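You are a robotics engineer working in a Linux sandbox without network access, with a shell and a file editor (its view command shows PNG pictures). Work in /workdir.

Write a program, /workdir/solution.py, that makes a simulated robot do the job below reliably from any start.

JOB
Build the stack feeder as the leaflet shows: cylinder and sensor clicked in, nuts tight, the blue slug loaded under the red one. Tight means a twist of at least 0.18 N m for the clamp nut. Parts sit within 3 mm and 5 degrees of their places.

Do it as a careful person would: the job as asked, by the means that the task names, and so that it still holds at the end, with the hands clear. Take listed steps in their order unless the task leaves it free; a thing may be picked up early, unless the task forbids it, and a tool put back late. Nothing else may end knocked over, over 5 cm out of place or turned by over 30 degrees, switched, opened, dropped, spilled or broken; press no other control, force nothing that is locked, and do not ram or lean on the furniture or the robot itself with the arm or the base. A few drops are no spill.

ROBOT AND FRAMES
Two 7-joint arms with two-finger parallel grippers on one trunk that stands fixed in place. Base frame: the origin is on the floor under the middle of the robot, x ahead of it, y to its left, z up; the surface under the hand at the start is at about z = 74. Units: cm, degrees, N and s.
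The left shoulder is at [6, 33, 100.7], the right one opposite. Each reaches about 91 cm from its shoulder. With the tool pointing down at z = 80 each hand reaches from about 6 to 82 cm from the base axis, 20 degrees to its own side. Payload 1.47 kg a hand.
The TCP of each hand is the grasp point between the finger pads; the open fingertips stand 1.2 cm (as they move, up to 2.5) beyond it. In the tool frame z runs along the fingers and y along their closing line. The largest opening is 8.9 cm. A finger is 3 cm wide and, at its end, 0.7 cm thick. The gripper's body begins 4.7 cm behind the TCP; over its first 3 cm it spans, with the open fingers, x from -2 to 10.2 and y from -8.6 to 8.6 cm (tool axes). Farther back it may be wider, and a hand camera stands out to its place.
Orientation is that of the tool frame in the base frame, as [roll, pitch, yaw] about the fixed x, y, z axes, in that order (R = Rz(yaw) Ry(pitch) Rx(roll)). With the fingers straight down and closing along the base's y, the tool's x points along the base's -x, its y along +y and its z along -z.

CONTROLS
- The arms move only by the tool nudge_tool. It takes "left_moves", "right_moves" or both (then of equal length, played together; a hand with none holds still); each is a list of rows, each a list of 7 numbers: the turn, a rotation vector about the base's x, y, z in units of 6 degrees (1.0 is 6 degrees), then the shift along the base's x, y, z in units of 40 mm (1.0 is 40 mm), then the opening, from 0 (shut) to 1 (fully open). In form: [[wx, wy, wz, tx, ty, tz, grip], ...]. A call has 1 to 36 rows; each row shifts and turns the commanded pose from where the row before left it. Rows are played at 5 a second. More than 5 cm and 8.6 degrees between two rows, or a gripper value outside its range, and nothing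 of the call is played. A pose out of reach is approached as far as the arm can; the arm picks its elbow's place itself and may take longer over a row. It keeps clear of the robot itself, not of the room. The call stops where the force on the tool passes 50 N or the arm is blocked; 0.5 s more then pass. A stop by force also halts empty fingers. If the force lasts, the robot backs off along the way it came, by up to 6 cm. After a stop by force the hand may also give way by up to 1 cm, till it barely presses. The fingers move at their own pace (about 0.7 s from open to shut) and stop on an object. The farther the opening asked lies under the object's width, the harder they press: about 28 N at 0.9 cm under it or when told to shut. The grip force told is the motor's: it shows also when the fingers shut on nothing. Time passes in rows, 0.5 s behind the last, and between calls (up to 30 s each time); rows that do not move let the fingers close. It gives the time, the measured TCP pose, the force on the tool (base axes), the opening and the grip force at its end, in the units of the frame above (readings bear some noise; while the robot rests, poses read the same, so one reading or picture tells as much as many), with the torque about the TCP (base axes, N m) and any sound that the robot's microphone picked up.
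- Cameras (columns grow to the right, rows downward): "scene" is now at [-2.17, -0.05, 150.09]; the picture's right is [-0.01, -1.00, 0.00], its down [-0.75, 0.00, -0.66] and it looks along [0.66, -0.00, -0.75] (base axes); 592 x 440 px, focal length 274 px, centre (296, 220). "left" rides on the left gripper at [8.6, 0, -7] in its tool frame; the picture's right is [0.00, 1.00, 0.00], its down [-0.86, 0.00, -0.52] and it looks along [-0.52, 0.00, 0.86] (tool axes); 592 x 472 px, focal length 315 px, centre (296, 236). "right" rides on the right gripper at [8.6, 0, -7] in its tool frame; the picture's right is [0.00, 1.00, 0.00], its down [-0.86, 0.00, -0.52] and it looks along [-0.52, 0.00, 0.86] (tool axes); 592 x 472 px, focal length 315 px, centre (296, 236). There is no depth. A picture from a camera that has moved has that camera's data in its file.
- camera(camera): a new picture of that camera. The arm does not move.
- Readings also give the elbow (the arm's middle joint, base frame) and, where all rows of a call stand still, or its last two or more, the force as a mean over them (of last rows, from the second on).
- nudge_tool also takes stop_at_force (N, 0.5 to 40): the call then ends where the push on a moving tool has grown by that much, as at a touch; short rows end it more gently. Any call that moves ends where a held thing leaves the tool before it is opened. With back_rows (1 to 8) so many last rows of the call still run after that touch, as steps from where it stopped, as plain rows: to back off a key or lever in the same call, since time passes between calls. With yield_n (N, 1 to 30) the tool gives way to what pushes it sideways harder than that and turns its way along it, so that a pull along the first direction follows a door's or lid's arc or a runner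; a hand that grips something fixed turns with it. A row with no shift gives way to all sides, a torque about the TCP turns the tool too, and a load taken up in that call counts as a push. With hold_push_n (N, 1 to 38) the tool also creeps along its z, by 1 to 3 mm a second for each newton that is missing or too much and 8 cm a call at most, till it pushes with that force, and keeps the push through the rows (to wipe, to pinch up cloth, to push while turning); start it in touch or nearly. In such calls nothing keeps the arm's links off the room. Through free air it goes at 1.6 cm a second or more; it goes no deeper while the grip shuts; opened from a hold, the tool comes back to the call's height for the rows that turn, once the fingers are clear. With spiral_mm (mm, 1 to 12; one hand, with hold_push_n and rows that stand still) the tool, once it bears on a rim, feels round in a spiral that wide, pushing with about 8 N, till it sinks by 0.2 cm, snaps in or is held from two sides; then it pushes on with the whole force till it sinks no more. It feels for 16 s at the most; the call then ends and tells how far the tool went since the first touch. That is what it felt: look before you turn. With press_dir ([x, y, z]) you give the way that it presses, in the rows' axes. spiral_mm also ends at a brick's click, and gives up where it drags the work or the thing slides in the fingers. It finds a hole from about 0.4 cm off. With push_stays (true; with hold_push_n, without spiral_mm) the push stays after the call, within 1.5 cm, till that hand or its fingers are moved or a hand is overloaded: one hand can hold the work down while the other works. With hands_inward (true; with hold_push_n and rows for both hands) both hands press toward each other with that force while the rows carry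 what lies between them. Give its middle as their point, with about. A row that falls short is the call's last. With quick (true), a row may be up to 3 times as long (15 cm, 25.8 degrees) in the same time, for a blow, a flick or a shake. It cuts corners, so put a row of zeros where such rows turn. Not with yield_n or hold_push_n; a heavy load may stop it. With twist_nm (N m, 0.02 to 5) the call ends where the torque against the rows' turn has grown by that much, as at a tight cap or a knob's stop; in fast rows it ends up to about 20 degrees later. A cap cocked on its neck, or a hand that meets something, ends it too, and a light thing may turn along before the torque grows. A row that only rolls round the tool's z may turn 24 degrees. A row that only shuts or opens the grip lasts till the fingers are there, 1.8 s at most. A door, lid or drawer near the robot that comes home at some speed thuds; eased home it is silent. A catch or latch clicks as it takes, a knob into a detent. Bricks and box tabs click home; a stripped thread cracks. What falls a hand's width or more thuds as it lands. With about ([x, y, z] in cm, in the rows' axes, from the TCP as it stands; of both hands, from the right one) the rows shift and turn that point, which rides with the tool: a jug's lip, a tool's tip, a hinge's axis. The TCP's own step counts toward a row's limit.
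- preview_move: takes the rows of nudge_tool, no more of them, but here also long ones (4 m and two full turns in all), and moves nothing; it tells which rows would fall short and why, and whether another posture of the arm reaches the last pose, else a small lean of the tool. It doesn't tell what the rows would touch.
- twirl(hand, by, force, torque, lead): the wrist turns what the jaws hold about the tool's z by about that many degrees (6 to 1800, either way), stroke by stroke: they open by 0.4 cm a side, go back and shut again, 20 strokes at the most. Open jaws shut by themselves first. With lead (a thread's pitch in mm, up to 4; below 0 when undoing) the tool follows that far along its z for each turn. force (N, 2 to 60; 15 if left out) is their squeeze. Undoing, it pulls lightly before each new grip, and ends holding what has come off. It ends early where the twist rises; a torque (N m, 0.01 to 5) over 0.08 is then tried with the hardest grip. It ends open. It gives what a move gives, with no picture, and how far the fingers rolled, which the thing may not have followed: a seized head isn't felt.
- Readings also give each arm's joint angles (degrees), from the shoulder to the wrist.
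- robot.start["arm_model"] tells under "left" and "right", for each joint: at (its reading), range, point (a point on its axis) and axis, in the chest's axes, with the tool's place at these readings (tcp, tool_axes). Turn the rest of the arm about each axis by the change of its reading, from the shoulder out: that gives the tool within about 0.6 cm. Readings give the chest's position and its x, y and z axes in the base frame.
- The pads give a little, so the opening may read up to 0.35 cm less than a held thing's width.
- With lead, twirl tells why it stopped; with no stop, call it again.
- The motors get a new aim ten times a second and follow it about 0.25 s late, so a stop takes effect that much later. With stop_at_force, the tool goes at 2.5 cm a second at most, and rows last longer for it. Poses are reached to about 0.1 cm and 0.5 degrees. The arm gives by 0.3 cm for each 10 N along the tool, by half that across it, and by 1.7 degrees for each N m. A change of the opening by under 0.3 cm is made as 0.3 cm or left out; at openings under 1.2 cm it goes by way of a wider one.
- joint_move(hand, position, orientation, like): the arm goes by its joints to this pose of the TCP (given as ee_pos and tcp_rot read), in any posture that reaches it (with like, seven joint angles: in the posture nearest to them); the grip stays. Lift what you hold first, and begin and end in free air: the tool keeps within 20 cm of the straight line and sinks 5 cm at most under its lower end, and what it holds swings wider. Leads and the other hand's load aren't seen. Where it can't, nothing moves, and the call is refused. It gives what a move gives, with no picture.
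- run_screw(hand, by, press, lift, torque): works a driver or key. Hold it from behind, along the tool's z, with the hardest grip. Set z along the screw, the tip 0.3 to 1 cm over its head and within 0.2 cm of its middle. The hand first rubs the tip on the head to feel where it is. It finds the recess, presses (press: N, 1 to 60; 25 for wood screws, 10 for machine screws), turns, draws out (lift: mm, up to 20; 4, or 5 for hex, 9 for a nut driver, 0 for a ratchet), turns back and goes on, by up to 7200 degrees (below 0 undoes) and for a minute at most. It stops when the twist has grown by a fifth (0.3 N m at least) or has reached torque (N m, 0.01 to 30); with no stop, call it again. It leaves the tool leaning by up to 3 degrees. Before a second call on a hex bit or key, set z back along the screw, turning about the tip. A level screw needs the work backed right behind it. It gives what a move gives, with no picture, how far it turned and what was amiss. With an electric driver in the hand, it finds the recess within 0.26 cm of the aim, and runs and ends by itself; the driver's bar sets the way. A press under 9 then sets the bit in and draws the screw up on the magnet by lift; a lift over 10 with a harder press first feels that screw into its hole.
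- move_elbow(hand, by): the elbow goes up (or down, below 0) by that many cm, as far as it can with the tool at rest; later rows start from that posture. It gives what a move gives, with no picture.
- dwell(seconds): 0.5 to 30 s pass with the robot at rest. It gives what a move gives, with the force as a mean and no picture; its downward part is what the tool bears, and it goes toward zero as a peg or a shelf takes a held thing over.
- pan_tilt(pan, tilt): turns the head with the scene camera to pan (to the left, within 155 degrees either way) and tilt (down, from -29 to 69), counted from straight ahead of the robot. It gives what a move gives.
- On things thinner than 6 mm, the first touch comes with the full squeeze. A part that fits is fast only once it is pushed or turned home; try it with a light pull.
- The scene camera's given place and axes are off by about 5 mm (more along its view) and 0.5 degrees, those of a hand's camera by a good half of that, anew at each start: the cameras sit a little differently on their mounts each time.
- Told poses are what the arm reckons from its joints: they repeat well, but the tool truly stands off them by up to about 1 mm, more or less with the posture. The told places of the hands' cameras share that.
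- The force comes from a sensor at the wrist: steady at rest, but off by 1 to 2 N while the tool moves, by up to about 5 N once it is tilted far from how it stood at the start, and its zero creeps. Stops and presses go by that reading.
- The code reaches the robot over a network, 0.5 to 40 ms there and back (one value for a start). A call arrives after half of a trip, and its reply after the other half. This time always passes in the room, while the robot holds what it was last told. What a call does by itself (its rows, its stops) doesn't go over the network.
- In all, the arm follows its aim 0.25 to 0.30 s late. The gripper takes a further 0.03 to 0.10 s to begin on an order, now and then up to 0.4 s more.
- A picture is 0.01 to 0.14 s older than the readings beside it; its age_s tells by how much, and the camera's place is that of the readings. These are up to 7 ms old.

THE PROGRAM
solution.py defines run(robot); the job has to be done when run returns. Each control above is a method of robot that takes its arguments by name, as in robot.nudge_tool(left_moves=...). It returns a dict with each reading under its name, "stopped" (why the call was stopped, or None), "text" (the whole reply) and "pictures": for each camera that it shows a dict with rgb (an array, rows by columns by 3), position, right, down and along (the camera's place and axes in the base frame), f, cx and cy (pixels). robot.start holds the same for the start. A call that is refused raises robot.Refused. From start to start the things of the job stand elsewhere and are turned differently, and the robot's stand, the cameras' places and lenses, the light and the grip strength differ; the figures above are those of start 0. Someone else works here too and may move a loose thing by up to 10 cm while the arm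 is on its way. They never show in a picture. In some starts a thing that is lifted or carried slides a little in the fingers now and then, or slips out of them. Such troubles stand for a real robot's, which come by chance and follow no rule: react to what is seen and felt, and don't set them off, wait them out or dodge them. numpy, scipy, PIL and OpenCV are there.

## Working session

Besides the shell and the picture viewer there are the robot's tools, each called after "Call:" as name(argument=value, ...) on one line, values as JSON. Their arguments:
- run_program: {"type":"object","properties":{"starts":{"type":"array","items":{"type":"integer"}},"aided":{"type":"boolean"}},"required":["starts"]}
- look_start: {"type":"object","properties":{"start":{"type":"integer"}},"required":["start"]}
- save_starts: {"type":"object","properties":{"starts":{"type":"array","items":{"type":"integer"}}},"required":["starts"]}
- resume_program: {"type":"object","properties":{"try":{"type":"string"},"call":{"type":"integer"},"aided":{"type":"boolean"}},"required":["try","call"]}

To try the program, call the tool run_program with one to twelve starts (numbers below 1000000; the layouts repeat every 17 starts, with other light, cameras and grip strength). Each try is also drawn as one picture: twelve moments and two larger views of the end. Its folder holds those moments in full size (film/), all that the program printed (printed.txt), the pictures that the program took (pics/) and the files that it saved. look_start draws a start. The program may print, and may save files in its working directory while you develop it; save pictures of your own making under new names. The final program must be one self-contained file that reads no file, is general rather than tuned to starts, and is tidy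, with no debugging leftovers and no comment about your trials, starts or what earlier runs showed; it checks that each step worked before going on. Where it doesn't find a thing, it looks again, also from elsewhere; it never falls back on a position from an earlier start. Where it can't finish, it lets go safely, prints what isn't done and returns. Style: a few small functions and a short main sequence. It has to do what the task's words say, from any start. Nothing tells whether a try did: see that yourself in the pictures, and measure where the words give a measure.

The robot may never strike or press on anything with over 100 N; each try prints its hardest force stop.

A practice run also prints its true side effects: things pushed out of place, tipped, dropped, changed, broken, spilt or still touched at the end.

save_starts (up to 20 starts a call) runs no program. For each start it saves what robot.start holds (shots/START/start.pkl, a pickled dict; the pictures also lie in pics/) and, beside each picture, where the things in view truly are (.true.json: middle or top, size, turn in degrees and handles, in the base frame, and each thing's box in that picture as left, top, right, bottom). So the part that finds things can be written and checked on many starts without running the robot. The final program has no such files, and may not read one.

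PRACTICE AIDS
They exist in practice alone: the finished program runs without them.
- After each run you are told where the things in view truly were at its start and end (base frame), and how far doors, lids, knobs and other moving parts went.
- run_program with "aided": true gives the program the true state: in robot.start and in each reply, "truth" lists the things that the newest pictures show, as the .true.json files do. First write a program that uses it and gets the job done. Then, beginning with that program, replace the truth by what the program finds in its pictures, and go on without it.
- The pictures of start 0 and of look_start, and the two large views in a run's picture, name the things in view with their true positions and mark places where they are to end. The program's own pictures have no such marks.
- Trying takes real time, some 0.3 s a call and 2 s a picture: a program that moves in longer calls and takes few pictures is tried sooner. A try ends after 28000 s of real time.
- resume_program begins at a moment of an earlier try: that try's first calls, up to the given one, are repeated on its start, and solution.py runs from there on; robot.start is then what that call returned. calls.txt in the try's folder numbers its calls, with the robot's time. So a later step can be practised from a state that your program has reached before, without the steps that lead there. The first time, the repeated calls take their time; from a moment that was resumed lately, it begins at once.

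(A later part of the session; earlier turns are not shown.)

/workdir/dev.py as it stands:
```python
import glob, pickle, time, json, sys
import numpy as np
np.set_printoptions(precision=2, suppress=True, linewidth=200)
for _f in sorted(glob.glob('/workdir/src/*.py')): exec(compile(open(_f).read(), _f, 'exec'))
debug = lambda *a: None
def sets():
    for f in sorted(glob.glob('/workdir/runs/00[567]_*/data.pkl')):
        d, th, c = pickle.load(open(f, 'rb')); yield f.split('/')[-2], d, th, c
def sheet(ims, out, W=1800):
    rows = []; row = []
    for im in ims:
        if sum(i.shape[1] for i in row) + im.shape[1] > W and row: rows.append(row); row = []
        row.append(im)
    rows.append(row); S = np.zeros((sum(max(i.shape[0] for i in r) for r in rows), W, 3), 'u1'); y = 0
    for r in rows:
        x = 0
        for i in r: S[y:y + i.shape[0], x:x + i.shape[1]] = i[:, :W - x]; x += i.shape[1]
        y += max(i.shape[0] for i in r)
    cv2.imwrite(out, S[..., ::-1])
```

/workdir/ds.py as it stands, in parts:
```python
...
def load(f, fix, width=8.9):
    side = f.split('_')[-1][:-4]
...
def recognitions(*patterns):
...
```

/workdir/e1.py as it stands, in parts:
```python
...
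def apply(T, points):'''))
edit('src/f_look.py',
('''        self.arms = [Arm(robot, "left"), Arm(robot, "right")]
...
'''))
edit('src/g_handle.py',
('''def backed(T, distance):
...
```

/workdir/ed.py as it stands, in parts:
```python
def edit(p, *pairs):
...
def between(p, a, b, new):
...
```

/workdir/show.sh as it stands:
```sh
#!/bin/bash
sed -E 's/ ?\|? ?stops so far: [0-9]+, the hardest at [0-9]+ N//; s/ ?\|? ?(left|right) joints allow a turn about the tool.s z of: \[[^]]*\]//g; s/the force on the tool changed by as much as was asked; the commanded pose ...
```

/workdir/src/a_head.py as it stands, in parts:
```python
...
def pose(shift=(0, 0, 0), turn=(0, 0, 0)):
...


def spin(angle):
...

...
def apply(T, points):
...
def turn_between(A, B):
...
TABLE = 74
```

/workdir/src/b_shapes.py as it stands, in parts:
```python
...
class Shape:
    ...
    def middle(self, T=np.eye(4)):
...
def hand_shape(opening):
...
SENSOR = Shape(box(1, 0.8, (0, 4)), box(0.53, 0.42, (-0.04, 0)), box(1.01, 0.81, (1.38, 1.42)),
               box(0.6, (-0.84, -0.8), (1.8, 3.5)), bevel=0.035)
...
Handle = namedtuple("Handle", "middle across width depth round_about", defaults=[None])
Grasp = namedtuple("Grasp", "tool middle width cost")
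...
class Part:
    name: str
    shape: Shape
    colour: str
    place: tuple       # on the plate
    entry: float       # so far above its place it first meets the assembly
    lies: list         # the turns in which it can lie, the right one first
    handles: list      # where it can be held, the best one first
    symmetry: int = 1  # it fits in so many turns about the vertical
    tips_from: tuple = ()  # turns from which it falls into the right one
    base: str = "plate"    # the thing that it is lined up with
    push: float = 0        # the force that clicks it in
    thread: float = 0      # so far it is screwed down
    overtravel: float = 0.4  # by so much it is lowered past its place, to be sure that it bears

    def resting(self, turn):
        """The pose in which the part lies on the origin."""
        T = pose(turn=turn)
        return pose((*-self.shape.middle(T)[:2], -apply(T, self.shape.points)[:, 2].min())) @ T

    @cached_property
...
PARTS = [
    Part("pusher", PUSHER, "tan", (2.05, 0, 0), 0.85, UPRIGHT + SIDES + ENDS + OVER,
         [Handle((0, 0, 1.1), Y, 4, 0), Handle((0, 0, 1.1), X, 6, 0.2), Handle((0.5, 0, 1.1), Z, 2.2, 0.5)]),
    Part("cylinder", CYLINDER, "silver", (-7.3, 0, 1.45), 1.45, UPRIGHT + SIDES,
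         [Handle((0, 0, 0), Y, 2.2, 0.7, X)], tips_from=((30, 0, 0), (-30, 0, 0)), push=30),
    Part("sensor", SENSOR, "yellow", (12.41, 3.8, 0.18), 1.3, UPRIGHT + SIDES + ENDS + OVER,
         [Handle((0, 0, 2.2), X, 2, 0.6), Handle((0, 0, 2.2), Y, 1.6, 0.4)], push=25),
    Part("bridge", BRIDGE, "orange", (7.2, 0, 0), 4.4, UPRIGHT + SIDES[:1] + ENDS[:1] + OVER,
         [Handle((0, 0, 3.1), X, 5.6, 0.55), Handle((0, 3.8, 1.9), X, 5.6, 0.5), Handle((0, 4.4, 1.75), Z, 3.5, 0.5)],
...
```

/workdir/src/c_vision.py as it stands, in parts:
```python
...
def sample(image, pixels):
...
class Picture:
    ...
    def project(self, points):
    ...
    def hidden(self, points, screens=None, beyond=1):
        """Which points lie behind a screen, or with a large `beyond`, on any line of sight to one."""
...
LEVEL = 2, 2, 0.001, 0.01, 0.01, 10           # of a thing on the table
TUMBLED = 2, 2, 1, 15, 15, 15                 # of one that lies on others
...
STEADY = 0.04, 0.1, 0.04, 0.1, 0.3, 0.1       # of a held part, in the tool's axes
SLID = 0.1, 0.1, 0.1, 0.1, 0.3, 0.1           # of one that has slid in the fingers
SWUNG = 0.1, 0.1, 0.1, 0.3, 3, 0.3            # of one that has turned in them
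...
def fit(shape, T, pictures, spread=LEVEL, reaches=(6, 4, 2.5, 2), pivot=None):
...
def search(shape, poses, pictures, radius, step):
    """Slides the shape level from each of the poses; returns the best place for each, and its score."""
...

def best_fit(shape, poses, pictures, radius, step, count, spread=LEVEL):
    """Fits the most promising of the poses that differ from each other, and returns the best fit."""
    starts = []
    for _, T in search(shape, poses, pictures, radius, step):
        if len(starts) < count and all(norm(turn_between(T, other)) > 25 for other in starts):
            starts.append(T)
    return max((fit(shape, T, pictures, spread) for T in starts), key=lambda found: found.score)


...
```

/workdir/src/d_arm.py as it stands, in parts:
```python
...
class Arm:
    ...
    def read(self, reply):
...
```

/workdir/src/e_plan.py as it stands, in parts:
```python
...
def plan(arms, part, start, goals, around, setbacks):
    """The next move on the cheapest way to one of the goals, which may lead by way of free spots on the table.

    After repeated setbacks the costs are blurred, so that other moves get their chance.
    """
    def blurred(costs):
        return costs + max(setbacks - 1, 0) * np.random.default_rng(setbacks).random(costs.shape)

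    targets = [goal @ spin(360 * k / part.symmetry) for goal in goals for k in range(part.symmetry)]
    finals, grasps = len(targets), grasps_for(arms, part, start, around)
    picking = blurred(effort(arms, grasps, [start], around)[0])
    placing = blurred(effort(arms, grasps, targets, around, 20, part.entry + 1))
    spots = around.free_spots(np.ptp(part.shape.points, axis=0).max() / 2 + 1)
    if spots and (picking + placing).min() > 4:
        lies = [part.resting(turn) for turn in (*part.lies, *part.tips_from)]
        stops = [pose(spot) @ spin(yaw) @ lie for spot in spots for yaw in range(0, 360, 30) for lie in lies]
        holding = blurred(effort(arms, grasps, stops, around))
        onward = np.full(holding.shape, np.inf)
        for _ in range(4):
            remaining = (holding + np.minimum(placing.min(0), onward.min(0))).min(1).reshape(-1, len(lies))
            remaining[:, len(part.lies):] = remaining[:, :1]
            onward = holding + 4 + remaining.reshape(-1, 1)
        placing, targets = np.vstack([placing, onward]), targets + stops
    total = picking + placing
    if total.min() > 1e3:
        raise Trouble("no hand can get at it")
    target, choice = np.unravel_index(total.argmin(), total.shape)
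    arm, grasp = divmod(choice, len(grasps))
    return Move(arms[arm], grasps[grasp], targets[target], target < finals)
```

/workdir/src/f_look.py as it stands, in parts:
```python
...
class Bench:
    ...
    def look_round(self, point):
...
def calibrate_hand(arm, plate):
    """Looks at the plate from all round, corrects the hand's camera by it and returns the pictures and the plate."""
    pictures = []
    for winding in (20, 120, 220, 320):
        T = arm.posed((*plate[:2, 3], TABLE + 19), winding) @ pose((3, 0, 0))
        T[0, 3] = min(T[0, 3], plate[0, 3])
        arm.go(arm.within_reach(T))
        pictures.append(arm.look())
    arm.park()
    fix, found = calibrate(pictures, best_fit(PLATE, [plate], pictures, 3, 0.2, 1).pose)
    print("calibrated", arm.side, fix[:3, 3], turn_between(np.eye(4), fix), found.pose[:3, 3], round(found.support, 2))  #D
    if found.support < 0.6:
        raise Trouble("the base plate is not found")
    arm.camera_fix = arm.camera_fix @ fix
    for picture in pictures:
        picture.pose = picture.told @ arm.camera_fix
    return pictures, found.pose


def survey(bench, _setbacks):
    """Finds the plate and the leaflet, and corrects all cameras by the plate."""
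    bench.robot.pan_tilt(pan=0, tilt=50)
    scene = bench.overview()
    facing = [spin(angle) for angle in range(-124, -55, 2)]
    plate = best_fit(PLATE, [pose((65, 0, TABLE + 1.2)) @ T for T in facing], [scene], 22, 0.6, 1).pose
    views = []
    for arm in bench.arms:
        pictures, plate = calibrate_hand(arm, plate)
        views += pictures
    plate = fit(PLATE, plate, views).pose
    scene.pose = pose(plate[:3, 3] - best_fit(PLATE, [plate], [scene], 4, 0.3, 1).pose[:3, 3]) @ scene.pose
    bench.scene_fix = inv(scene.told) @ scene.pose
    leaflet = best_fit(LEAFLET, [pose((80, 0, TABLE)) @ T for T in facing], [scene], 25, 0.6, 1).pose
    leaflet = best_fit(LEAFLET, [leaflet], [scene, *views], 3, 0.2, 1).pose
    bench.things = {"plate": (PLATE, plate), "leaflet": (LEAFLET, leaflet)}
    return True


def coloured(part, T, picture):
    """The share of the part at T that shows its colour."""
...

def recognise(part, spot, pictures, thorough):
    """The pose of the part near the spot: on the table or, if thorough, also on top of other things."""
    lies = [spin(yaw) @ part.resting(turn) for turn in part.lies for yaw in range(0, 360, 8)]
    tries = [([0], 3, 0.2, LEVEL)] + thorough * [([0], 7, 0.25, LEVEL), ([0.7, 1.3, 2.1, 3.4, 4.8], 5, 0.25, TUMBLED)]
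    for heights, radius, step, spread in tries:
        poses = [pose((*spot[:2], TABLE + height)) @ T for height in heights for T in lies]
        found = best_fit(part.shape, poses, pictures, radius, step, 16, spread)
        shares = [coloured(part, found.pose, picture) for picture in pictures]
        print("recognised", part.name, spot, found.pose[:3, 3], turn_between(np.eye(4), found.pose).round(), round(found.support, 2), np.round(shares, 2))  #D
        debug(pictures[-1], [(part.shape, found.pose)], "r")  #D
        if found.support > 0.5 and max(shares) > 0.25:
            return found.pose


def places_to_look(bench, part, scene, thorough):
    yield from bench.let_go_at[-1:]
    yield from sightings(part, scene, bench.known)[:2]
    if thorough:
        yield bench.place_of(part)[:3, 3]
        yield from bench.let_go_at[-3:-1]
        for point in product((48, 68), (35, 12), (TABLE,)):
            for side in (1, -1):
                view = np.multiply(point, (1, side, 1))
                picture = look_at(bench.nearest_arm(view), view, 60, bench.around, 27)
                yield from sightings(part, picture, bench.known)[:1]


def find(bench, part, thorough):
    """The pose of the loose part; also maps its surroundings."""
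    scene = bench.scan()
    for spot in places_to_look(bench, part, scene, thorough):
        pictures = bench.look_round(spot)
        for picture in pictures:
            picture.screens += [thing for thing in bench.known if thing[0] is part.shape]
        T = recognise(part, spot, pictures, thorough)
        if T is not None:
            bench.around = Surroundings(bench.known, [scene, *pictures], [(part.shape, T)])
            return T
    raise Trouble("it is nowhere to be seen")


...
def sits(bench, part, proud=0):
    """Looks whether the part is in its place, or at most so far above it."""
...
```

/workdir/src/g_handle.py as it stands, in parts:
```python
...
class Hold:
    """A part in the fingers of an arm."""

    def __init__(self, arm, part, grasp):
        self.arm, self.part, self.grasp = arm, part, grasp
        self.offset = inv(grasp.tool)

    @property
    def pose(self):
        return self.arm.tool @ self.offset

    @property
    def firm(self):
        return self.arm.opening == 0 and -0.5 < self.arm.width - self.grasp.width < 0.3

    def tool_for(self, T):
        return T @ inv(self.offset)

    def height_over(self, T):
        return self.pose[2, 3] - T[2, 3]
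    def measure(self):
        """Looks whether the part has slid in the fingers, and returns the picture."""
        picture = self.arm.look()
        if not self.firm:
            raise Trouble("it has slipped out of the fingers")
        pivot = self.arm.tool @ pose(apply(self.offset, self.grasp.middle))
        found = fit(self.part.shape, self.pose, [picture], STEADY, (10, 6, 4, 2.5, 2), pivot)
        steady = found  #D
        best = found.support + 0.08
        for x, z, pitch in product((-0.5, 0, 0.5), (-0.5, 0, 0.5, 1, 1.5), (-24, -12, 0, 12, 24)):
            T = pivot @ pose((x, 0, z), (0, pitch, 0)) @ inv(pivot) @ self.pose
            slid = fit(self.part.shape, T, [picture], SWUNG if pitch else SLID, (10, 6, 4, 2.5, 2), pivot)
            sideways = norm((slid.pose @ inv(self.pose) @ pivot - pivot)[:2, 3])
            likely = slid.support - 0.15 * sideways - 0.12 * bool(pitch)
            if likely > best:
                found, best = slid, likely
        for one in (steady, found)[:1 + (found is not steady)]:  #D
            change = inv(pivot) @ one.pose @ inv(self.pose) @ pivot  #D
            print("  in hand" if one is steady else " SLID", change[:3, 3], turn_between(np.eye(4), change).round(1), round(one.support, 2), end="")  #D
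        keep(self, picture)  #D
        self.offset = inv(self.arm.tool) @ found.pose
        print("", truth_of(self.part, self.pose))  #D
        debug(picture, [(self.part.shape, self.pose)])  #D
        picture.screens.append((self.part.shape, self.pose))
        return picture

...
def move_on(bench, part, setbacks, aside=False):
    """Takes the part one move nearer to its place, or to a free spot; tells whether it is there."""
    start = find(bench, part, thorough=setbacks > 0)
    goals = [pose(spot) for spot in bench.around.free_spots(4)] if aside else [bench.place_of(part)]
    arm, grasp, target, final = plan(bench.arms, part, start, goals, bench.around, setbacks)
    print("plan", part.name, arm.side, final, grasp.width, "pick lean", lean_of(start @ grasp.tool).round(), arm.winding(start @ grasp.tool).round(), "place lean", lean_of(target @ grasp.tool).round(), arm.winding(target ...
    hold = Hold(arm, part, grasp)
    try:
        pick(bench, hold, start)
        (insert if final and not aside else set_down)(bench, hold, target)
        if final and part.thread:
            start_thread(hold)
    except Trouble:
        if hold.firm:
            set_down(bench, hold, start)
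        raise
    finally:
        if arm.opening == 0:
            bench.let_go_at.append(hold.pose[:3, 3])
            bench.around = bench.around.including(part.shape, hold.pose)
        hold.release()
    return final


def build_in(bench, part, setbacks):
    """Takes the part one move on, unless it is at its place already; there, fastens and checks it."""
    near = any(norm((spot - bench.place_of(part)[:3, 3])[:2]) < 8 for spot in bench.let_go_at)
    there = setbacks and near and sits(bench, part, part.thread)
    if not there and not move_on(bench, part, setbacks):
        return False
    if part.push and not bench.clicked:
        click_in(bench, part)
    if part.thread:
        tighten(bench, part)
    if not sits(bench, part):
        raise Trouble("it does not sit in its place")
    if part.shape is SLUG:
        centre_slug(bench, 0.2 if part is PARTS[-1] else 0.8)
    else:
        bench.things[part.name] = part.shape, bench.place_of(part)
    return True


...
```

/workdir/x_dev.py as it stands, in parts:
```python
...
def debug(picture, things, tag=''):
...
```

View /workdir/v/a.png

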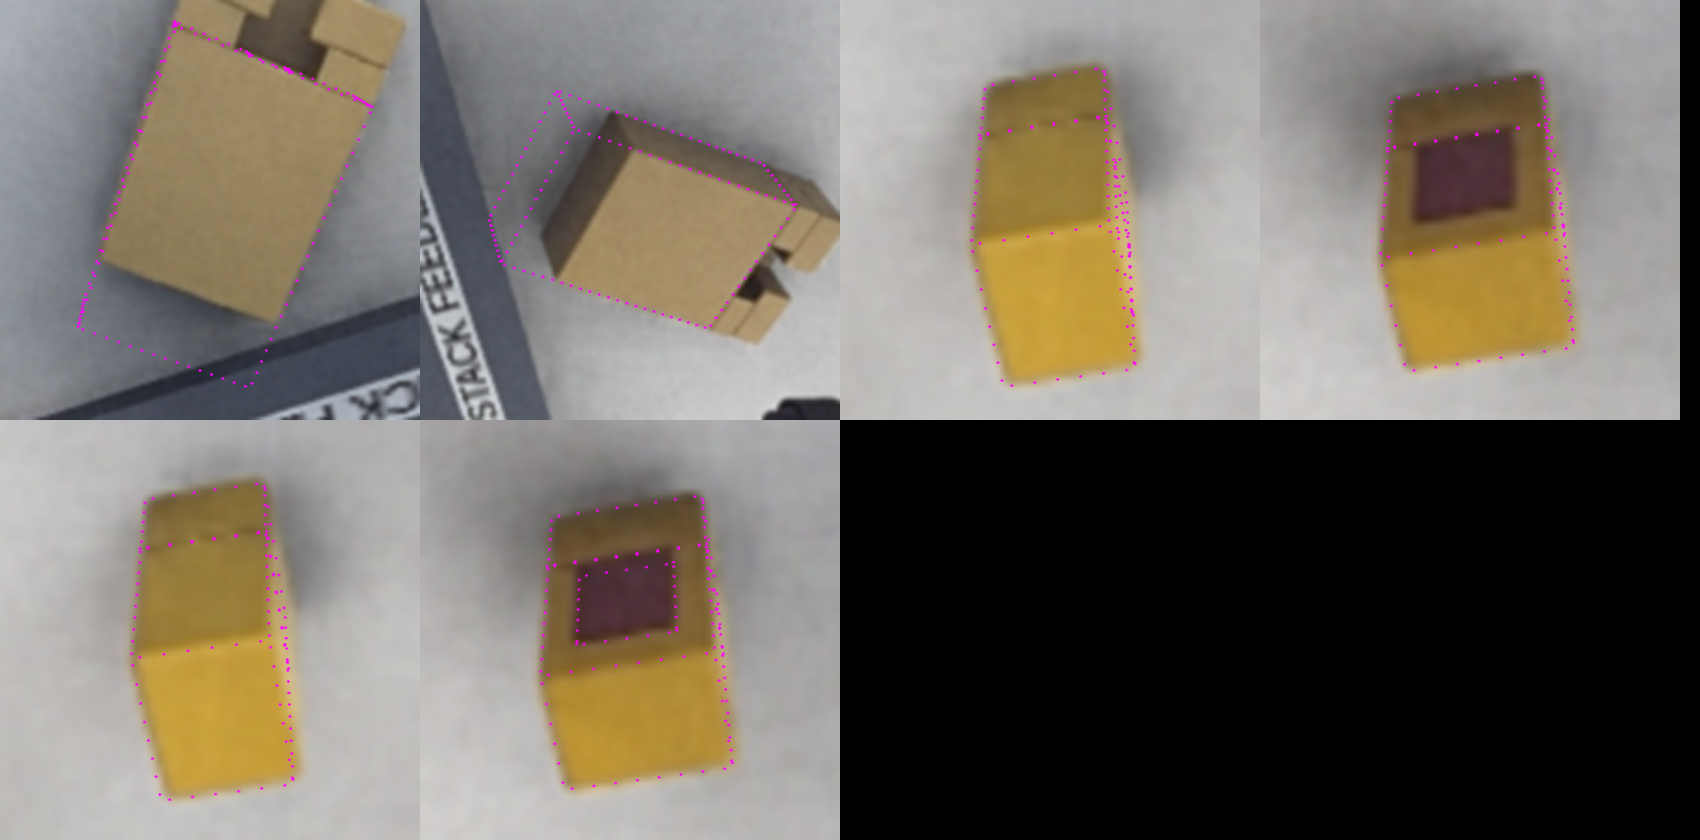

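```bash
cd /workdir && for s in 035_start60 035_start61 035_start66 035_start67 035_start63 035_start64 035_start65; do echo "## $s"; ./show.sh $s 170 | awk '/===== cylinder/{p=1} /===== sensor/{p=0} p' | grep -E '^plan|before|gripped|in hand|pressed' | tail -8 | awk '/plan.*True/{p=1} p' | head -5; done; cat t_hold.py
```

```text
## 035_start60
## 035_start61
plan cylinder left True 2.2 pick lean [-0.  0.  0.] 225.0 place lean [0. 0. 0.] 116.0 [69.5  2.6 76.6] [  0.   0. -90.]
  before grasp [-0.03 -0.06 -0.  ] [ 0. -0.  0.] 0.77 truth [-0.01 -0.06  0.03] tilt 0/0
  gripped 2.2 [ 0.05 -0.11  0.06] [ 0.  -0.2  0. ]
  in hand [-0.07  0.03 -0.02] [ 0.   0.2 -0.1] 0.48 truth [-0.06 -0.09 -0.09] tilt 5/0
  in hand [-0.05  0.05  0.03] [ 0.  -0.1  0.1] 0.49 truth [ 0.02 -0.13 -0.05] tilt 6/0
## 035_start66
plan cylinder left True 2.2 pick lean [-0. -0. -0.] 172.0 place lean [0. 0. 0.] 111.0 [59.4 12.6 76.7] [  0.   0. -90.]
  before grasp [-0.    0.02  0.  ] [ 0.  -0.   0.1] 0.71 truth [ 0.15 -0.09  0.02] tilt 0/0
  gripped 2.2 [0.07 0.   0.07] [ 0.1  0.4 -0.3]
  in hand [-0.   -0.04 -0.01] [-0.  -0.3 -0.1] 0.52 truth [-0.04 -0.14 -0.1 ] tilt 3/0
  in hand [0.02 0.06 0.01] [-0.  -0.1 -0. ] 0.5 truth [ 0.07 -0.01 -0.1 ] tilt 3/0
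## 035_start67
plan cylinder left True 2.2 pick lean [-0.  0.  0.] 229.0 place lean [-0. -0. -0.] 104.0 [69.6 17.5 76.6] [ -0.  -0. -90.]
  before grasp [-0.02 -0.02 -0.  ] [ 0. -0.  0.] 0.76 truth [-0.05 -0.04  0.03] tilt 0/0
  gripped 2.2 [0.   0.01 0.03] [ 0.   0.1 -0.4]
  in hand [-0.04 -0.1   0.03] [ 0.   0.2 -0. ] 0.44 truth [-0.21  0.02 -0.15] tilt 8/0
  in hand [0.01 0.   0.06] [ 0. -0.  0.] 0.43 truth [-0.19  0.   -0.05] tilt 8/0
## 035_start63
plan cylinder left True 2.2 pick lean [-0.  0.  0.] 229.0 place lean [0. 0. 0.] 114.0 [64.5  7.4 76.7] [  0.   0. -90.]
  before grasp [-0.04 -0.03 -0.  ] [ 0. -0.  0.] 0.81 truth [0.02 0.11 0.03] tilt 0/0
  gripped 2.2 [-0.05 -0.02  0.05] [-0.1 -0.3 -0.1]
  in hand [ 0.14 -0.    0.02] [ 0.   0.1 -0. ] 0.67 truth [ 0.03 -0.04  0.  ] tilt 0/0
  in hand [ 0.02 -0.   -0.  ] [-0.   0.2  0. ] 0.68 truth [ 0.02 -0.02  0.09] tilt 0/0
## 035_start64
plan cylinder left True 2.2 pick lean [-0.  0.  0.] 213.0 place lean [0. 0. 0.] 114.0 [64.4  7.5 76.6] [ -0.   0. -90.]
  before grasp [-0.02 -0.   -0.  ] [ 0.  -0.   0.2] 0.71 truth [ 0.16 -0.02  0.03] tilt 0/0
  gripped 2.2 [-0.03  0.05  0.05] [-0.1  0.  -0. ]
  in hand [0.14 0.08 0.05] [-0.   0.1 -0. ] 0.6 truth [ 0.01 -0.11  0.02] tilt 0/0
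  in hand [ 0.    0.02 -0.01] [-0.   0.2 -0. ] 0.63 truth [ 0.1  -0.06  0.04] tilt 0/0
## 035_start65
plan cylinder left True 2.2 pick lean [-0.  0.  0.] 238.0 place lean [-0.  0.  0.] 117.0 [64.6  2.5 76.6] [ -0.  -0. -90.]
  before grasp [ 0.   -0.03 -0.  ] [ 0.  -0.   0.1] 0.73 truth [-0.06 -0.03  0.03] tilt 0/0
  gripped 2.17 [-0.    0.05 -0.06] [0.  0.1 0. ]
  in hand [-0.05 -0.04  0.02] [0.  0.4 0.1] 0.59 truth [-0.08  0.02 -0.03] tilt 0/1
  in hand [-0.02 -0.05 -0.01] [0.  0.  0.1] 0.58 truth [-0.06 -0.06 -0.05] tilt 1/0
from dev import *
P = {p.name: p for p in PARTS}
for run in sys.argv[1:]:
  last = None
  for f in sorted(glob.glob(f'runs/{run}*/hold_*.pkl')):
    h = pickle.load(open(f, 'rb')); part = P[h['part']]; g = Grasp(*h['grasp']); n = int(f[-7:-4])
    if last is None or n - last > 8: offset = h['offset']
    last = n
    pic = Picture(h['shot'], h['fix']); pic.screens = [(hand_shape(round(h['width'], 1)), h['tool'])]
    T = h['tool'] @ offset; pivot = h['tool'] @ pose(apply(offset, g.middle)); s = f'{n} {part.name[:6]:6}'
    for spread in [(0.02, 0.1, 0.02, .1, .15, .1), (0.012, 0.1, 0.02, .05, .05, .05), SLID]:
        q = fit(part.shape, T, [pic], spread, (10, 6, 4, 2.5, 2), pivot); c = inv(pivot) @ q.pose @ inv(T) @ pivot
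        s += ' | %5.2f %5.2f %5.2f  %4.1f %4.1f %4.1f  %.2f' % (*c[:3, 3], *turn_between(np.eye(4), c), q.support)
    print(s)
```

```bash
cd /workdir && cat > t_roll.py <<'E'
from dev import *
P = {p.name: p for p in PARTS}
for f in sorted(glob.glob('runs/03[05]*/hold_*.pkl')):
    h = pickle.load(open(f, 'rb'))
    if h['part'] != 'cylinder': continue
    part = P[h['part']]; g = Grasp(*h['grasp'])
    t = h['truth']; t = t.get('things', []) if isinstance(t, dict) else t
    tt = [x for x in t if x['name'] == 'feed cylinder']
    pic = Picture(h['shot'], h['fix']); pic.screens = [(hand_shape(round(h['width'], 1)), h['tool'])]
    T = h['tool'] @ h['offset']; pivot = h['tool'] @ pose(apply(h['offset'], g.middle))
    a = fit(part.shape, T, [pic], STEADY, (10, 6, 4, 2.5, 2), pivot)
    s = f"{f[5:-4]} true tilt {tt[0]['tilt'] if tt else '-':3} model {np.degrees(np.arccos(min(T[2,2],1))):4.0f} steady {a.support:.2f}"
    for roll in (-9, -4.5, 0, 4.5, 9):
        q = fit(part.shape, T @ pose(turn=X * roll), [pic], (0.04, 0.1, 0.04, 2, 0.3, 0.1), (10, 6, 4, 2.5, 2), pivot); c = inv(T) @ q.pose
        s += ' | %5.2f %5.1f %.2f' % (c[1, 3], turn_between(np.eye(4), c)[0], q.support)
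    print(s)
E
python t_roll.py
```

```text
030_start55/hold_105 true tilt  30 model   30 steady 0.74 | -0.06  -1.0 0.72 | -0.06  -0.5 0.72 | -0.06   0.1 0.74 | -0.05   0.9 0.74 | -0.05   1.2 0.75
030_start55/hold_133 true tilt   1 model    0 steady 0.67 |  0.04   0.0 0.64 |  0.05   0.4 0.68 |  0.05   0.7 0.69 |  0.05   0.9 0.67 |  0.05   1.2 0.63
030_start55/hold_136 true tilt   0 model    0 steady 0.67 |  0.03  -0.2 0.65 |  0.04   0.2 0.65 |  0.04   0.5 0.63 |  0.04   0.6 0.65 |  0.04   0.9 0.64
030_start56/hold_108 true tilt  30 model   30 steady 0.57 |  0.02  -0.5 0.55 |  0.03  -0.2 0.56 |  0.03  -0.0 0.57 |  0.03   0.5 0.57 |  0.04   1.4 0.56
030_start56/hold_181 true tilt   0 model    0 steady 0.53 | -0.11  -1.2 0.53 | -0.11  -0.8 0.54 | -0.10  -0.3 0.54 | -0.09   0.2 0.53 | -0.08   0.7 0.53
030_start56/hold_184 true tilt   0 model    0 steady 0.53 | -0.07  -1.6 0.53 | -0.06  -1.0 0.53 | -0.04  -0.3 0.53 | -0.03   0.3 0.54 | -0.03   0.6 0.53
030_start57/hold_091 true tilt  27 model   30 steady 0.56 | -0.04  -2.7 0.60 | -0.03  -2.4 0.60 | -0.03  -2.0 0.60 | -0.03  -1.7 0.61 | -0.01   1.5 0.53
030_start57/hold_119 true tilt   0 model    0 steady 0.61 | -0.07  -0.7 0.60 | -0.07  -0.3 0.60 | -0.06  -0.1 0.61 | -0.06   0.2 0.61 | -0.05   0.4 0.61
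030_start57/hold_122 true tilt   0 model    0 steady 0.62 | -0.05  -0.6 0.61 | -0.05  -0.3 0.61 | -0.04  -0.1 0.62 | -0.04   0.2 0.62 | -0.03   0.6 0.61
030_start58/hold_089 true tilt  30 model   30 steady 0.62 | -0.05  -0.3 0.61 | -0.05   0.1 0.62 | -0.04   0.4 0.63 | -0.04   0.7 0.61 | -0.02   2.0 0.56
030_start58/hold_141 true tilt   0 model    0 steady 0.58 | -0.11  -1.1 0.57 | -0.11  -0.7 0.57 | -0.10  -0.3 0.58 | -0.09   0.2 0.57 | -0.08   0.9 0.56
030_start58/hold_144 true tilt   0 model    0 steady 0.56 | -0.04  -1.5 0.56 | -0.04  -1.1 0.56 | -0.02  -0.4 0.56 | -0.02   0.0 0.56 | -0.01   0.7 0.55
030_start59/hold_092 true tilt  90 model   90 steady 0.61 | -0.01  -0.7 0.60 | -0.01  -0.4 0.62 | -0.01  -0.0 0.61 | -0.01   0.4 0.60 | -0.02   1.0 0.58
030_start59/hold_119 true tilt  30 model   30 steady 0.60 |  0.00  -1.6 0.58 |  0.01  -0.2 0.60 |  0.01   0.1 0.60 |  0.01   0.3 0.59 |  0.04   1.3 0.55
030_start59/hold_147 true tilt   0 model    0 steady 0.58 | -0.11  -0.8 0.55 | -0.11  -0.4 0.57 | -0.11  -0.0 0.57 | -0.11   0.2 0.57 | -0.10   0.5 0.57
030_start59/hold_150 true tilt   0 model    0 steady 0.57 | -0.03  -0.5 0.55 | -0.03  -0.0 0.56 | -0.02   0.1 0.56 | -0.02   0.4 0.56 | -0.02   0.6 0.56
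035_start60/hold_093 true tilt  30 model   30 steady 0.64 |  0.02  -3.8 0.59 | -0.00  -0.7 0.64 |  0.00  -0.2 0.64 |  0.01   0.6 0.63 |  0.02   1.4 0.60
035_start60/hold_121 true tilt   0 model    0 steady 0.68 | -0.04  -1.5 0.57 | -0.02  -0.5 0.68 | -0.02   0.0 0.68 | -0.02   0.6 0.68 | -0.01   1.1 0.66
035_start60/hold_124 true tilt   0 model    0 steady 0.68 |  0.01  -0.9 0.67 |  0.01  -0.6 0.67 |  0.01  -0.3 0.68 |  0.01   0.6 0.65 |  0.02   1.1 0.65
035_start60/hold_134 true tilt   5 model    0 steady 0.49 | -0.03   2.7 0.66 | -0.03   3.4 0.69 | -0.02   3.6 0.69 | -0.02   3.7 0.68 | -0.02   4.2 0.67
035_start60/hold_137 true tilt   5 model    0 steady 0.49 |  0.03   3.1 0.66 |  0.03   3.3 0.67 |  0.04   3.6 0.67 |  0.04   3.7 0.68 |  0.04   4.1 0.67
035_start60/hold_146 true tilt   4 model    0 steady 0.50 |  0.07  -2.6 0.48 |  0.09  -1.0 0.50 |  0.10  -0.4 0.50 |  0.10  -0.1 0.49 |  0.10   0.4 0.48
035_start60/hold_149 true tilt   4 model    0 steady 0.58 | -0.05  -2.4 0.56 | -0.06  -0.5 0.60 | -0.05  -0.2 0.59 | -0.05   0.1 0.57 | -0.04   0.6 0.56
035_start60/hold_152 true tilt   3 model    0 steady 0.69 |  0.01  -2.3 0.65 |  0.01  -0.6 0.69 |  0.01  -0.2 0.70 |  0.01   0.2 0.68 |  0.01   0.8 0.64
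035_start61/hold_175 true tilt  90 model   90 steady 0.73 | -0.11  -0.5 0.72 | -0.11  -0.0 0.73 | -0.11   0.4 0.72 | -0.11   0.8 0.72 | -0.11   1.4 0.69
035_start61/hold_222 true tilt  30 model   30 steady 0.63 |  0.04  -0.5 0.62 |  0.05  -0.0 0.64 |  0.05   0.3 0.64 |  0.05   0.6 0.64 |  0.05   0.9 0.63
035_start61/hold_250 true tilt   5 model    0 steady 0.48 | -0.02  -7.8 0.38 | -0.02   4.9 0.61 | -0.02   5.1 0.62 | -0.01   5.4 0.63 | -0.01   5.6 0.63
035_start61/hold_253 true tilt   6 model    0 steady 0.49 | -0.04  -1.4 0.46 |  0.01   5.1 0.66 |  0.02   5.3 0.66 |  0.02   5.5 0.67 |  0.02   5.7 0.66
035_start62/hold_092 true tilt  29 model   30 steady 0.59 | -0.02  -4.2 0.56 | -0.03  -0.8 0.59 | -0.01  -0.1 0.59 |  0.01   0.5 0.60 |  0.01   1.3 0.58
035_start62/hold_139 true tilt   0 model    0 steady 0.49 |  0.08  -1.2 0.49 |  0.09  -0.9 0.49 |  0.09  -0.5 0.50 |  0.10  -0.2 0.49 |  0.10   0.2 0.49
035_start62/hold_142 true tilt   0 model    0 steady 0.52 | -0.03  -1.1 0.51 | -0.02  -0.7 0.52 | -0.02  -0.3 0.52 | -0.01   0.4 0.50 |  0.01   1.2 0.49
035_start63/hold_092 true tilt  30 model   30 steady 0.63 | -0.06  -1.1 0.63 | -0.05   0.0 0.63 | -0.05   0.2 0.63 | -0.05   0.4 0.63 | -0.05   0.6 0.63
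035_start63/hold_120 true tilt   0 model    0 steady 0.67 | -0.02  -0.9 0.64 | -0.01  -0.5 0.65 |  0.00  -0.0 0.67 |  0.01   0.2 0.67 |  0.02   0.8 0.68
035_start63/hold_123 true tilt   0 model    0 steady 0.68 | -0.01  -0.7 0.67 | -0.00  -0.4 0.67 |  0.00  -0.2 0.68 |  0.01   0.1 0.68 |  0.01   0.4 0.68
035_start64/hold_089 true tilt  30 model   30 steady 0.59 |  0.07  -1.3 0.60 |  0.08   0.7 0.59 |  0.08   0.9 0.59 |  0.08   1.2 0.60 |  0.06   1.0 0.60
035_start64/hold_117 true tilt   0 model    0 steady 0.60 | -0.10  -0.8 0.60 | -0.09  -0.5 0.61 | -0.09  -0.3 0.60 | -0.09  -0.1 0.60 | -0.08   0.2 0.61
035_start64/hold_120 true tilt   0 model    0 steady 0.63 | -0.04  -0.8 0.60 | -0.03  -0.6 0.61 | -0.03  -0.3 0.62 | -0.02   0.1 0.63 | -0.02   0.3 0.62
035_start65/hold_090 true tilt  30 model   30 steady 0.57 | -0.05  -1.3 0.61 | -0.05   0.0 0.56 | -0.05   0.1 0.57 | -0.05   0.5 0.57 | -0.05   0.7 0.57
035_start65/hold_119 true tilt   0 model    0 steady 0.59 |  0.04  -0.2 0.60 |  0.05   0.3 0.60 |  0.05   0.5 0.60 |  0.05   0.7 0.59 |  0.05   0.9 0.58
035_start65/hold_122 true tilt   1 model    0 steady 0.58 |  0.03  -0.6 0.57 |  0.04  -0.2 0.58 |  0.05   0.3 0.59 |  0.06   0.7 0.59 |  0.06   1.0 0.59
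035_start66/hold_107 true tilt  31 model   30 steady 0.63 |  0.05  -0.7 0.64 |  0.04   0.7 0.65 |  0.04   1.0 0.65 |  0.04   1.4 0.66 |  0.04   1.8 0.65
035_start66/hold_156 true tilt   3 model    0 steady 0.52 | -0.04  -3.6 0.61 | -0.03  -3.3 0.61 | -0.03  -3.2 0.62 | -0.03  -3.0 0.63 |  0.02  -0.2 0.51
035_start66/hold_159 true tilt   3 model    0 steady 0.50 | -0.14  -4.0 0.61 | -0.13  -3.7 0.62 | -0.13  -3.4 0.61 | -0.12  -3.2 0.61 | -0.11  -2.7 0.61
035_start67/hold_087 true tilt  29 model   30 steady 0.62 | -0.08  -1.5 0.62 | -0.07  -1.2 0.62 | -0.07  -1.0 0.62 | -0.06  -0.1 0.62 | -0.05   1.8 0.59
035_start67/hold_115 true tilt   8 model    0 steady 0.44 |  0.11  -1.1 0.41 |  0.11   7.0 0.54 |  0.13   8.3 0.57 |  0.14   8.7 0.57 |  0.14   9.0 0.57
035_start67/hold_118 true tilt   8 model    0 steady 0.43 |  0.01  -8.2 0.40 |  0.02   2.0 0.47 |  0.02   8.1 0.55 |  0.03   8.6 0.57 |  0.03   8.9 0.57
```

```bash
cd /workdir && cat > e2.py <<'E'
from ed import *
edit('src/b_shapes.py',
('''    tips_from: tuple = ()  # turns from which it falls into the right one
''', '''    tips_from: tuple = ()  # turns from which it falls into the right one
    rolls: float = 0       # by about so much it may roll between the pads
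    window: tuple = ()     # points of a dark window in its side that faces -y
'''),
('''tips_from=((30, 0, 0), (-30, 0, 0)), push=30),''', '''tips_from=((30, 0, 0), (-30, 0, 0)), rolls=2, push=30),'''),
('''Handle((0, 0, 2.2), Y, 1.6, 0.4)], push=25),''', '''Handle((0, 0, 2.2), Y, 1.6, 0.4)],
         window=tuple(product((-0.3, 0, 0.3), (-0.9,), (2.3, 2.7, 3.1))), push=25),'''))
edit('src/c_vision.py',
('''def best_fit(shape, poses, pictures, radius, step, count, spread=LEVEL):
    """Fits the most promising of the poses that differ from each other, and returns the best fit."""
''', '''def best_fit(shape, poses, pictures, radius, step, count=1, spread=LEVEL, bonus=lambda T: 0):
    """Fits the most promising of the poses that differ from each other, and returns the best fit."""
'''),
('''    return max((fit(shape, T, pictures, spread) for T in starts), key=lambda found: found.score)
''', '''    fits = [fit(shape, T, pictures, spread) for T in starts]
    return max(fits, key=lambda found: found.score + bonus(found.pose))
'''))
s = open('src/f_look.py').read().replace(', 0.2, 1)', ', 0.2)').replace(', 0.6, 1)', ', 0.6)').replace(', 0.3, 1)', ', 0.3)'); open('src/f_look.py', 'w').write(s)
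between('src/f_look.py', 'def recognise(', 'def places_to_look', '''def window_seen(part, T, picture):
    """From 1, where the part's window faces the camera and shows, to -1, where it is missing."""
    if not part.window:
        return 0
    points = apply(T, part.window)
    sight = picture.pose[:3, 3] - points[0]
    shows = np.where(picture.shows(part.colour, points[None])[0], -1, 1) * ~picture.hidden(points)
    return max(0, -T[:3, 1] @ sight / norm(sight)) * shows.mean()


def recognise(part, spot, pictures, thorough):
    """The pose of the part near the spot: on the table or, if thorough, also on top of other things."""
    lies = [spin(yaw) @ part.resting(turn) for turn in part.lies for yaw in range(0, 360, 8)]
    near = max(3, 0.37 * part.length)
    tries = [([0], near, 0.2, LEVEL), ([0], 7, 0.25, LEVEL), ([0.7, 1.3, 2.1, 3.4, 4.8], 5, 0.25, TUMBLED)]
    for heights, radius, step, spread in tries if thorough else tries[:1]:
        poses = [pose((*spot[:2], TABLE + height)) @ T for height in heights for T in lies]
        found = best_fit(part.shape, poses, pictures, radius, step, 16, spread,
                         lambda T: 60 * sum(window_seen(part, T, picture) for picture in pictures))
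        shares = [coloured(part, found.pose, picture) for picture in pictures]
        print("recognised", part.name, spot, found.pose[:3, 3], turn_between(np.eye(4), found.pose).round(), round(found.support, 2), np.round(shares, 2))  #D
        debug(pictures[-1], [(part.shape, found.pose)], "r")  #D
        if found.support > 0.5 and max(shares) > 0.25:
            return found.pose


def inspect(bench, part, spot, thorough):
    """Looks for the part at the spot, and again where it is seen, so that no likeness is taken for its pose."""
    for _ in range(3):
        pictures = bench.look_round(spot)
        for picture in pictures:
            picture.screens += [thing for thing in bench.known if thing[0] is part.shape]
        T = recognise(part, spot, pictures, thorough)
        if T is None or norm((apply(T, part.shape.middle()) - spot)[:2]) < 1.3:
            break
        spot = apply(T, part.shape.middle())
    return T, pictures


''')
edit('src/f_look.py', ('''        pictures = bench.look_round(spot)
        for picture in pictures:
            picture.screens += [thing for thing in bench.known if thing[0] is part.shape]
        T = recognise(part, spot, pictures, thorough)
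        if T is not None:
''', '''        T, pictures = inspect(bench, part, spot, thorough)
        if T is not None:
'''))
edit('src/b_shapes.py', ('''    def resting(self, turn):''', '''    @property
    def length(self):
        return np.ptp(self.shape.points, axis=0).max()

    def resting(self, turn):'''))
edit('src/e_plan.py', ('np.ptp(part.shape.points, axis=0).max() / 2 + 1', 'part.length / 2 + 1'))
edit('src/g_handle.py',
('''        found = fit(self.part.shape, self.pose, [picture], STEADY, (10, 6, 4, 2.5, 2), pivot)
''', '''        rolling = np.array((0, 0, 0, self.part.rolls, 0, 0))
        found = fit(self.part.shape, self.pose, [picture], STEADY + rolling, (10, 6, 4, 2.5, 2), pivot)
'''),
('''[picture], SWUNG if pitch else SLID, (10''', '''[picture], (SWUNG if pitch else SLID) + rolling, (10'''),
('''bench.let_go_at.append(hold.pose[:3, 3])''', '''bench.let_go_at.append(apply(hold.pose, part.shape.middle()))'''),
('''    there = setbacks and near and sits(bench, part, part.thread)
''', '''    take_out = part.push and not bench.clicked and setbacks % 2 == 0
    there = setbacks and near and not take_out and sits(bench, part, part.thread)
'''))
E
python e2.py && cat > t_flip.py <<'E'
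from ds import *
import io, contextlib
ims = []
for run, i, part, spot, T, sup, get in recognitions('020', '030', '035'):
    if part.name != 'sensor' or sup < 0.5: continue
    ps = get(); spot = apply(T, part.shape.middle())
    lies = [spin(yaw) @ part.resting(turn) for turn in part.lies for yaw in range(0, 360, 8)]
    starts = []
    for sc, P in search(part.shape, [pose((*spot[:2], TABLE)) @ P for P in lies], ps, 3, .2):
        if len(starts) < 16 and all(norm(turn_between(P, o)) > 25 for o in starts): starts.append(P)
    fits = [(f.score, 60 * sum(window_seen(part, f.pose, p) for p in ps), f) for f in (fit(part.shape, P, ps) for P in starts)]
    fits.sort(key=lambda f: -f[0] - f[1])
    print(run, i, 'up %.0f' % fits[0][2].pose[2, 2], 'win %.0f' % -fits[0][2].pose[2, 1], 'change %3.0f' % norm(turn_between(T, fits[0][2].pose)), [(round(a), round(b), round(norm(turn_between(fits[0][2].pose, f.pose)))) for a, b, f in fits[:4]])
E
time python t_flip.py
```

```text
020_start53 160 up -0 win -1 change   0 [(68, 0, 0), (45, 0, 180), (11, 1, 179), (6, 0, 90)]
020_start53 187 up -0 win -1 change   0 [(60, 0, 0), (38, 0, 180), (16, -1, 90), (11, 0, 90)]
020_start53 215 up 1 win -0 change   0 [(54, 5, 0), (27, 4, 180), (46, -28, 180), (7, 0, 93)]
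020_start54 204 up 0 win -1 change   0 [(56, 0, 0), (37, 0, 180), (11, 0, 90), (16, -15, 90)]
020_start54 231 up 1 win 0 change   0 [(61, 34, 0), (50, 33, 2), (33, 33, 180), (55, 0, 180)]
020_start54 250 up 1 win 0 change   0 [(62, 34, 0), (47, 33, 4), (35, 33, 180), (56, 0, 180)]
020_start54 271 up 1 win -0 change   0 [(61, 34, 0), (29, 33, 180), (56, 0, 179), (13, 31, 9)]
020_start69 165 up -0 win -1 change   1 [(59, 0, 0), (33, 0, 180), (18, 0, 179), (3, 2, 121)]
020_start69 192 up -0 win -1 change   0 [(61, 0, 0), (37, 0, 180), (4, 5, 90), (-26, 33, 117)]
020_start69 212 up -0 win -1 change   1 [(64, 0, 0), (42, 0, 180), (2, 27, 90), (-7, 18, 180)]
020_start69 239 up 1 win 0 change   0 [(56, 34, 0), (48, 0, 180), (24, 0, 180), (24, -1, 180)]
020_start69 266 up 1 win -0 change   0 [(62, 35, 0), (54, 0, 179), (31, 4, 180), (32, 0, 180)]
020_start69 292 up 1 win 0 change   1 [(61, 38, 0), (24, 37, 180), (58, 0, 180), (31, 0, 180)]
030_start55 159 up -0 win -1 change   0 [(60, 0, 0), (43, 0, 180), (13, 0, 90), (17, -4, 90)]
030_start55 188 up 1 win 0 change   0 [(49, 22, 0), (43, 17, 180), (18, 17, 180), (19, -7, 180)]
030_start56 207 up -0 win -1 change   0 [(51, 0, 0), (34, 0, 180), (-6, 7, 90), (-20, 20, 120)]
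030_start56 234 up 1 win 0 change   0 [(34, 17, 0), (9, 17, 180), (28, -21, 180), (-4, 0, 137)]
030_start57 145 up 0 win -1 change   1 [(59, 0, 0), (45, 0, 180), (14, 26, 120), (6, 25, 120)]
030_start57 162 up -0 win -1 change   0 [(51, 0, 0), (37, 0, 180), (1, 30, 120), (1, 29, 121)]
030_start57 190 up -0 win -1 change   0 [(57, 0, 0), (37, 0, 180), (12, 4, 90), (-21, 34, 124)]
030_start57 218 up 1 win -0 change   0 [(52, 4, 0), (30, 4, 180), (-7, 27, 178), (45, -28, 180)]
030_start57 241 up -0 win -1 change   0 [(56, 0, 0), (41, 0, 180), (12, 10, 90), (3, 11, 180)]
030_start57 270 up 1 win 0 change   0 [(43, 29, 0), (43, 0, 180), (42, 0, 180), (-8, 35, 90)]
030_start58 167 up -0 win -1 change   0 [(70, 0, 0), (41, 0, 180), (23, 0, 90), (11, 0, 180)]
030_start58 197 up 1 win 0 change   0 [(54, 19, 0), (21, 18, 180), (48, -20, 180), (38, -22, 175)]
030_start59 173 up 0 win -1 change   0 [(58, 0, 0), (44, 0, 180), (11, 19, 90), (-2, 8, 180)]
030_start59 201 up 1 win 0 change   0 [(49, 8, 0), (33, 8, 180), (39, -27, 180), (27, -26, 180)]Traceback (most recent call last):
  File "/workdir/t_flip.py", line 4, in <module>
    for run, i, part, spot, T, sup, get in recognitions('020', '030', '035'):
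                                           ~~~~~~~~~~~~^^^^^^^^^^^^^^^^^^^^^
  File "/workdir/ds.py", line 31, in recognitions
    k = calls.index(i)
ValueError: 42 is not in list

real	0m56.154s
user	0m56.112s
sys	0m0.128s
```

```bash
cd /workdir && sed -i 's/k = calls.index(i)/k = int(np.abs(np.array(calls) - i).argmin())/' ds.py && cat > t_win.py <<'E'
from ds import *
for run, i, part, spot, T, sup, get in recognitions('020', '030', '035'):
    if part.name != 'sensor' or sup < 0.5 or T[2, 2] < 0.9: continue
    ps = get(); s = f'{run} {i}'
    T = fit(SENSOR, T, ps).pose
    for p in ps:
        for name, V in (('front', T), ('back', T @ spin(180)), ('lowF', T @ pose((0, 0, 4), (0, 180, 0))), ('side', T @ spin(90) @ pose((0, -.2, 0))), ('side', T @ spin(-90) @ pose((0, -.2, 0)))):
            pts = apply(V, part.window); sight = p.pose[:3, 3] - pts[0]; c = -V[:3, 1] @ sight / norm(sight)
            if c > 0.15:
                col = sample(p.image, p.project(pts[None]))[0]
                y = (col[:, 1] - col[:, 2]) / col.sum(1)
                s += f' | {name} c{c:.2f} y {y.min():.2f}..{y.max():.2f} m{p.shows("yellow", pts[None]).mean():.1f}'
    print(s)
E
python t_win.py
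```

```text
020_start53 215 | side c0.46 y 0.22..0.23 m1.0 | back c0.46 y 0.24..0.25 m1.0
020_start54 231 | side c0.45 y 0.21..0.23 m1.0 | front c0.45 y -0.04..-0.03 m0.0 | lowF c0.44 y 0.04..0.13 m0.0
020_start54 250 | side c0.45 y 0.22..0.23 m1.0 | front c0.45 y -0.04..-0.03 m0.0 | lowF c0.44 y 0.04..0.13 m0.0
020_start54 271 | side c0.45 y 0.21..0.23 m1.0 | front c0.45 y -0.04..-0.04 m0.0 | lowF c0.45 y 0.04..0.13 m0.0
020_start69 239 | side c0.43 y 0.15..0.17 m0.9 | front c0.44 y -0.04..-0.03 m0.0 | lowF c0.43 y 0.10..0.21 m0.7
020_start69 266 | front c0.46 y -0.04..-0.03 m0.0 | lowF c0.45 y 0.07..0.18 m0.7 | side c0.44 y 0.14..0.16 m1.0
020_start69 292 | front c0.28 y -0.02..0.01 m0.0 | lowF c0.27 y 0.03..0.08 m0.0 | side c0.37 y 0.20..0.21 m1.0 | front c0.36 y -0.03..-0.01 m0.0 | lowF c0.35 y 0.05..0.11 m0.0 | side c0.28 y 0.09..0.11 m0.0
030_start55 188 | back c0.28 y 0.11..0.13 m0.0 | side c0.36 y 0.18..0.20 m1.0 | front c0.37 y -0.04..-0.01 m0.0 | lowF c0.36 y 0.10..0.20 m0.7 | side c0.27 y 0.13..0.16 m0.1
030_start56 234 | front c0.29 y -0.02..0.02 m0.0 | lowF c0.28 y 0.03..0.08 m0.0 | side c0.34 y 0.17..0.18 m1.0 | back c0.35 y 0.18..0.20 m1.0 | side c0.28 y 0.09..0.15 m0.0
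030_start57 218 | side c0.47 y 0.20..0.22 m1.0 | back c0.47 y 0.23..0.25 m1.0
030_start57 270 | side c0.47 y 0.17..0.18 m1.0 | front c0.48 y -0.04..-0.02 m0.0 | lowF c0.47 y 0.09..0.23 m0.7
030_start58 197 | front c0.31 y -0.02..0.01 m0.0 | lowF c0.30 y 0.04..0.10 m0.0 | side c0.34 y 0.21..0.23 m1.0 | back c0.33 y 0.17..0.19 m1.0 | side c0.32 y 0.17..0.20 m1.0
030_start59 201 | side c0.44 y 0.18..0.20 m1.0 | back c0.45 y 0.20..0.22 m1.0
035_start60 225 | front c0.30 y -0.02..0.01 m0.0 | lowF c0.29 y 0.07..0.12 m0.0 | side c0.35 y 0.19..0.20 m1.0 | back c0.37 y 0.21..0.23 m1.0 | side c0.29 y 0.13..0.17 m0.4
035_start61 326 | side c0.46 y 0.19..0.21 m1.0 | back c0.47 y -0.05..-0.02 m0.0
035_start63 182 | side c0.46 y 0.20..0.21 m1.0 | back c0.46 y 0.22..0.23 m1.0
035_start64 205 | side c0.47 y 0.20..0.22 m1.0 | front c0.46 y -0.04..-0.03 m0.0 | lowF c0.45 y 0.05..0.14 m0.1
035_start65 175 | side c0.45 y 0.19..0.21 m1.0 | back c0.48 y 0.22..0.23 m1.0
035_start66 259 | front c0.27 y -0.02..0.02 m0.0 | lowF c0.27 y 0.06..0.16 m0.1 | side c0.37 y 0.17..0.18 m1.0 | back c0.36 y 0.13..0.15 m0.0 | side c0.27 y 0.12..0.16 m0.0
035_start67 199 | front c0.35 y -0.01..0.00 m0.0 | lowF c0.34 y 0.04..0.12 m0.0 | side c0.27 y 0.17..0.20 m0.9 | back c0.29 y 0.16..0.18 m0.9 | side c0.35 y 0.18..0.20 m1.0
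```

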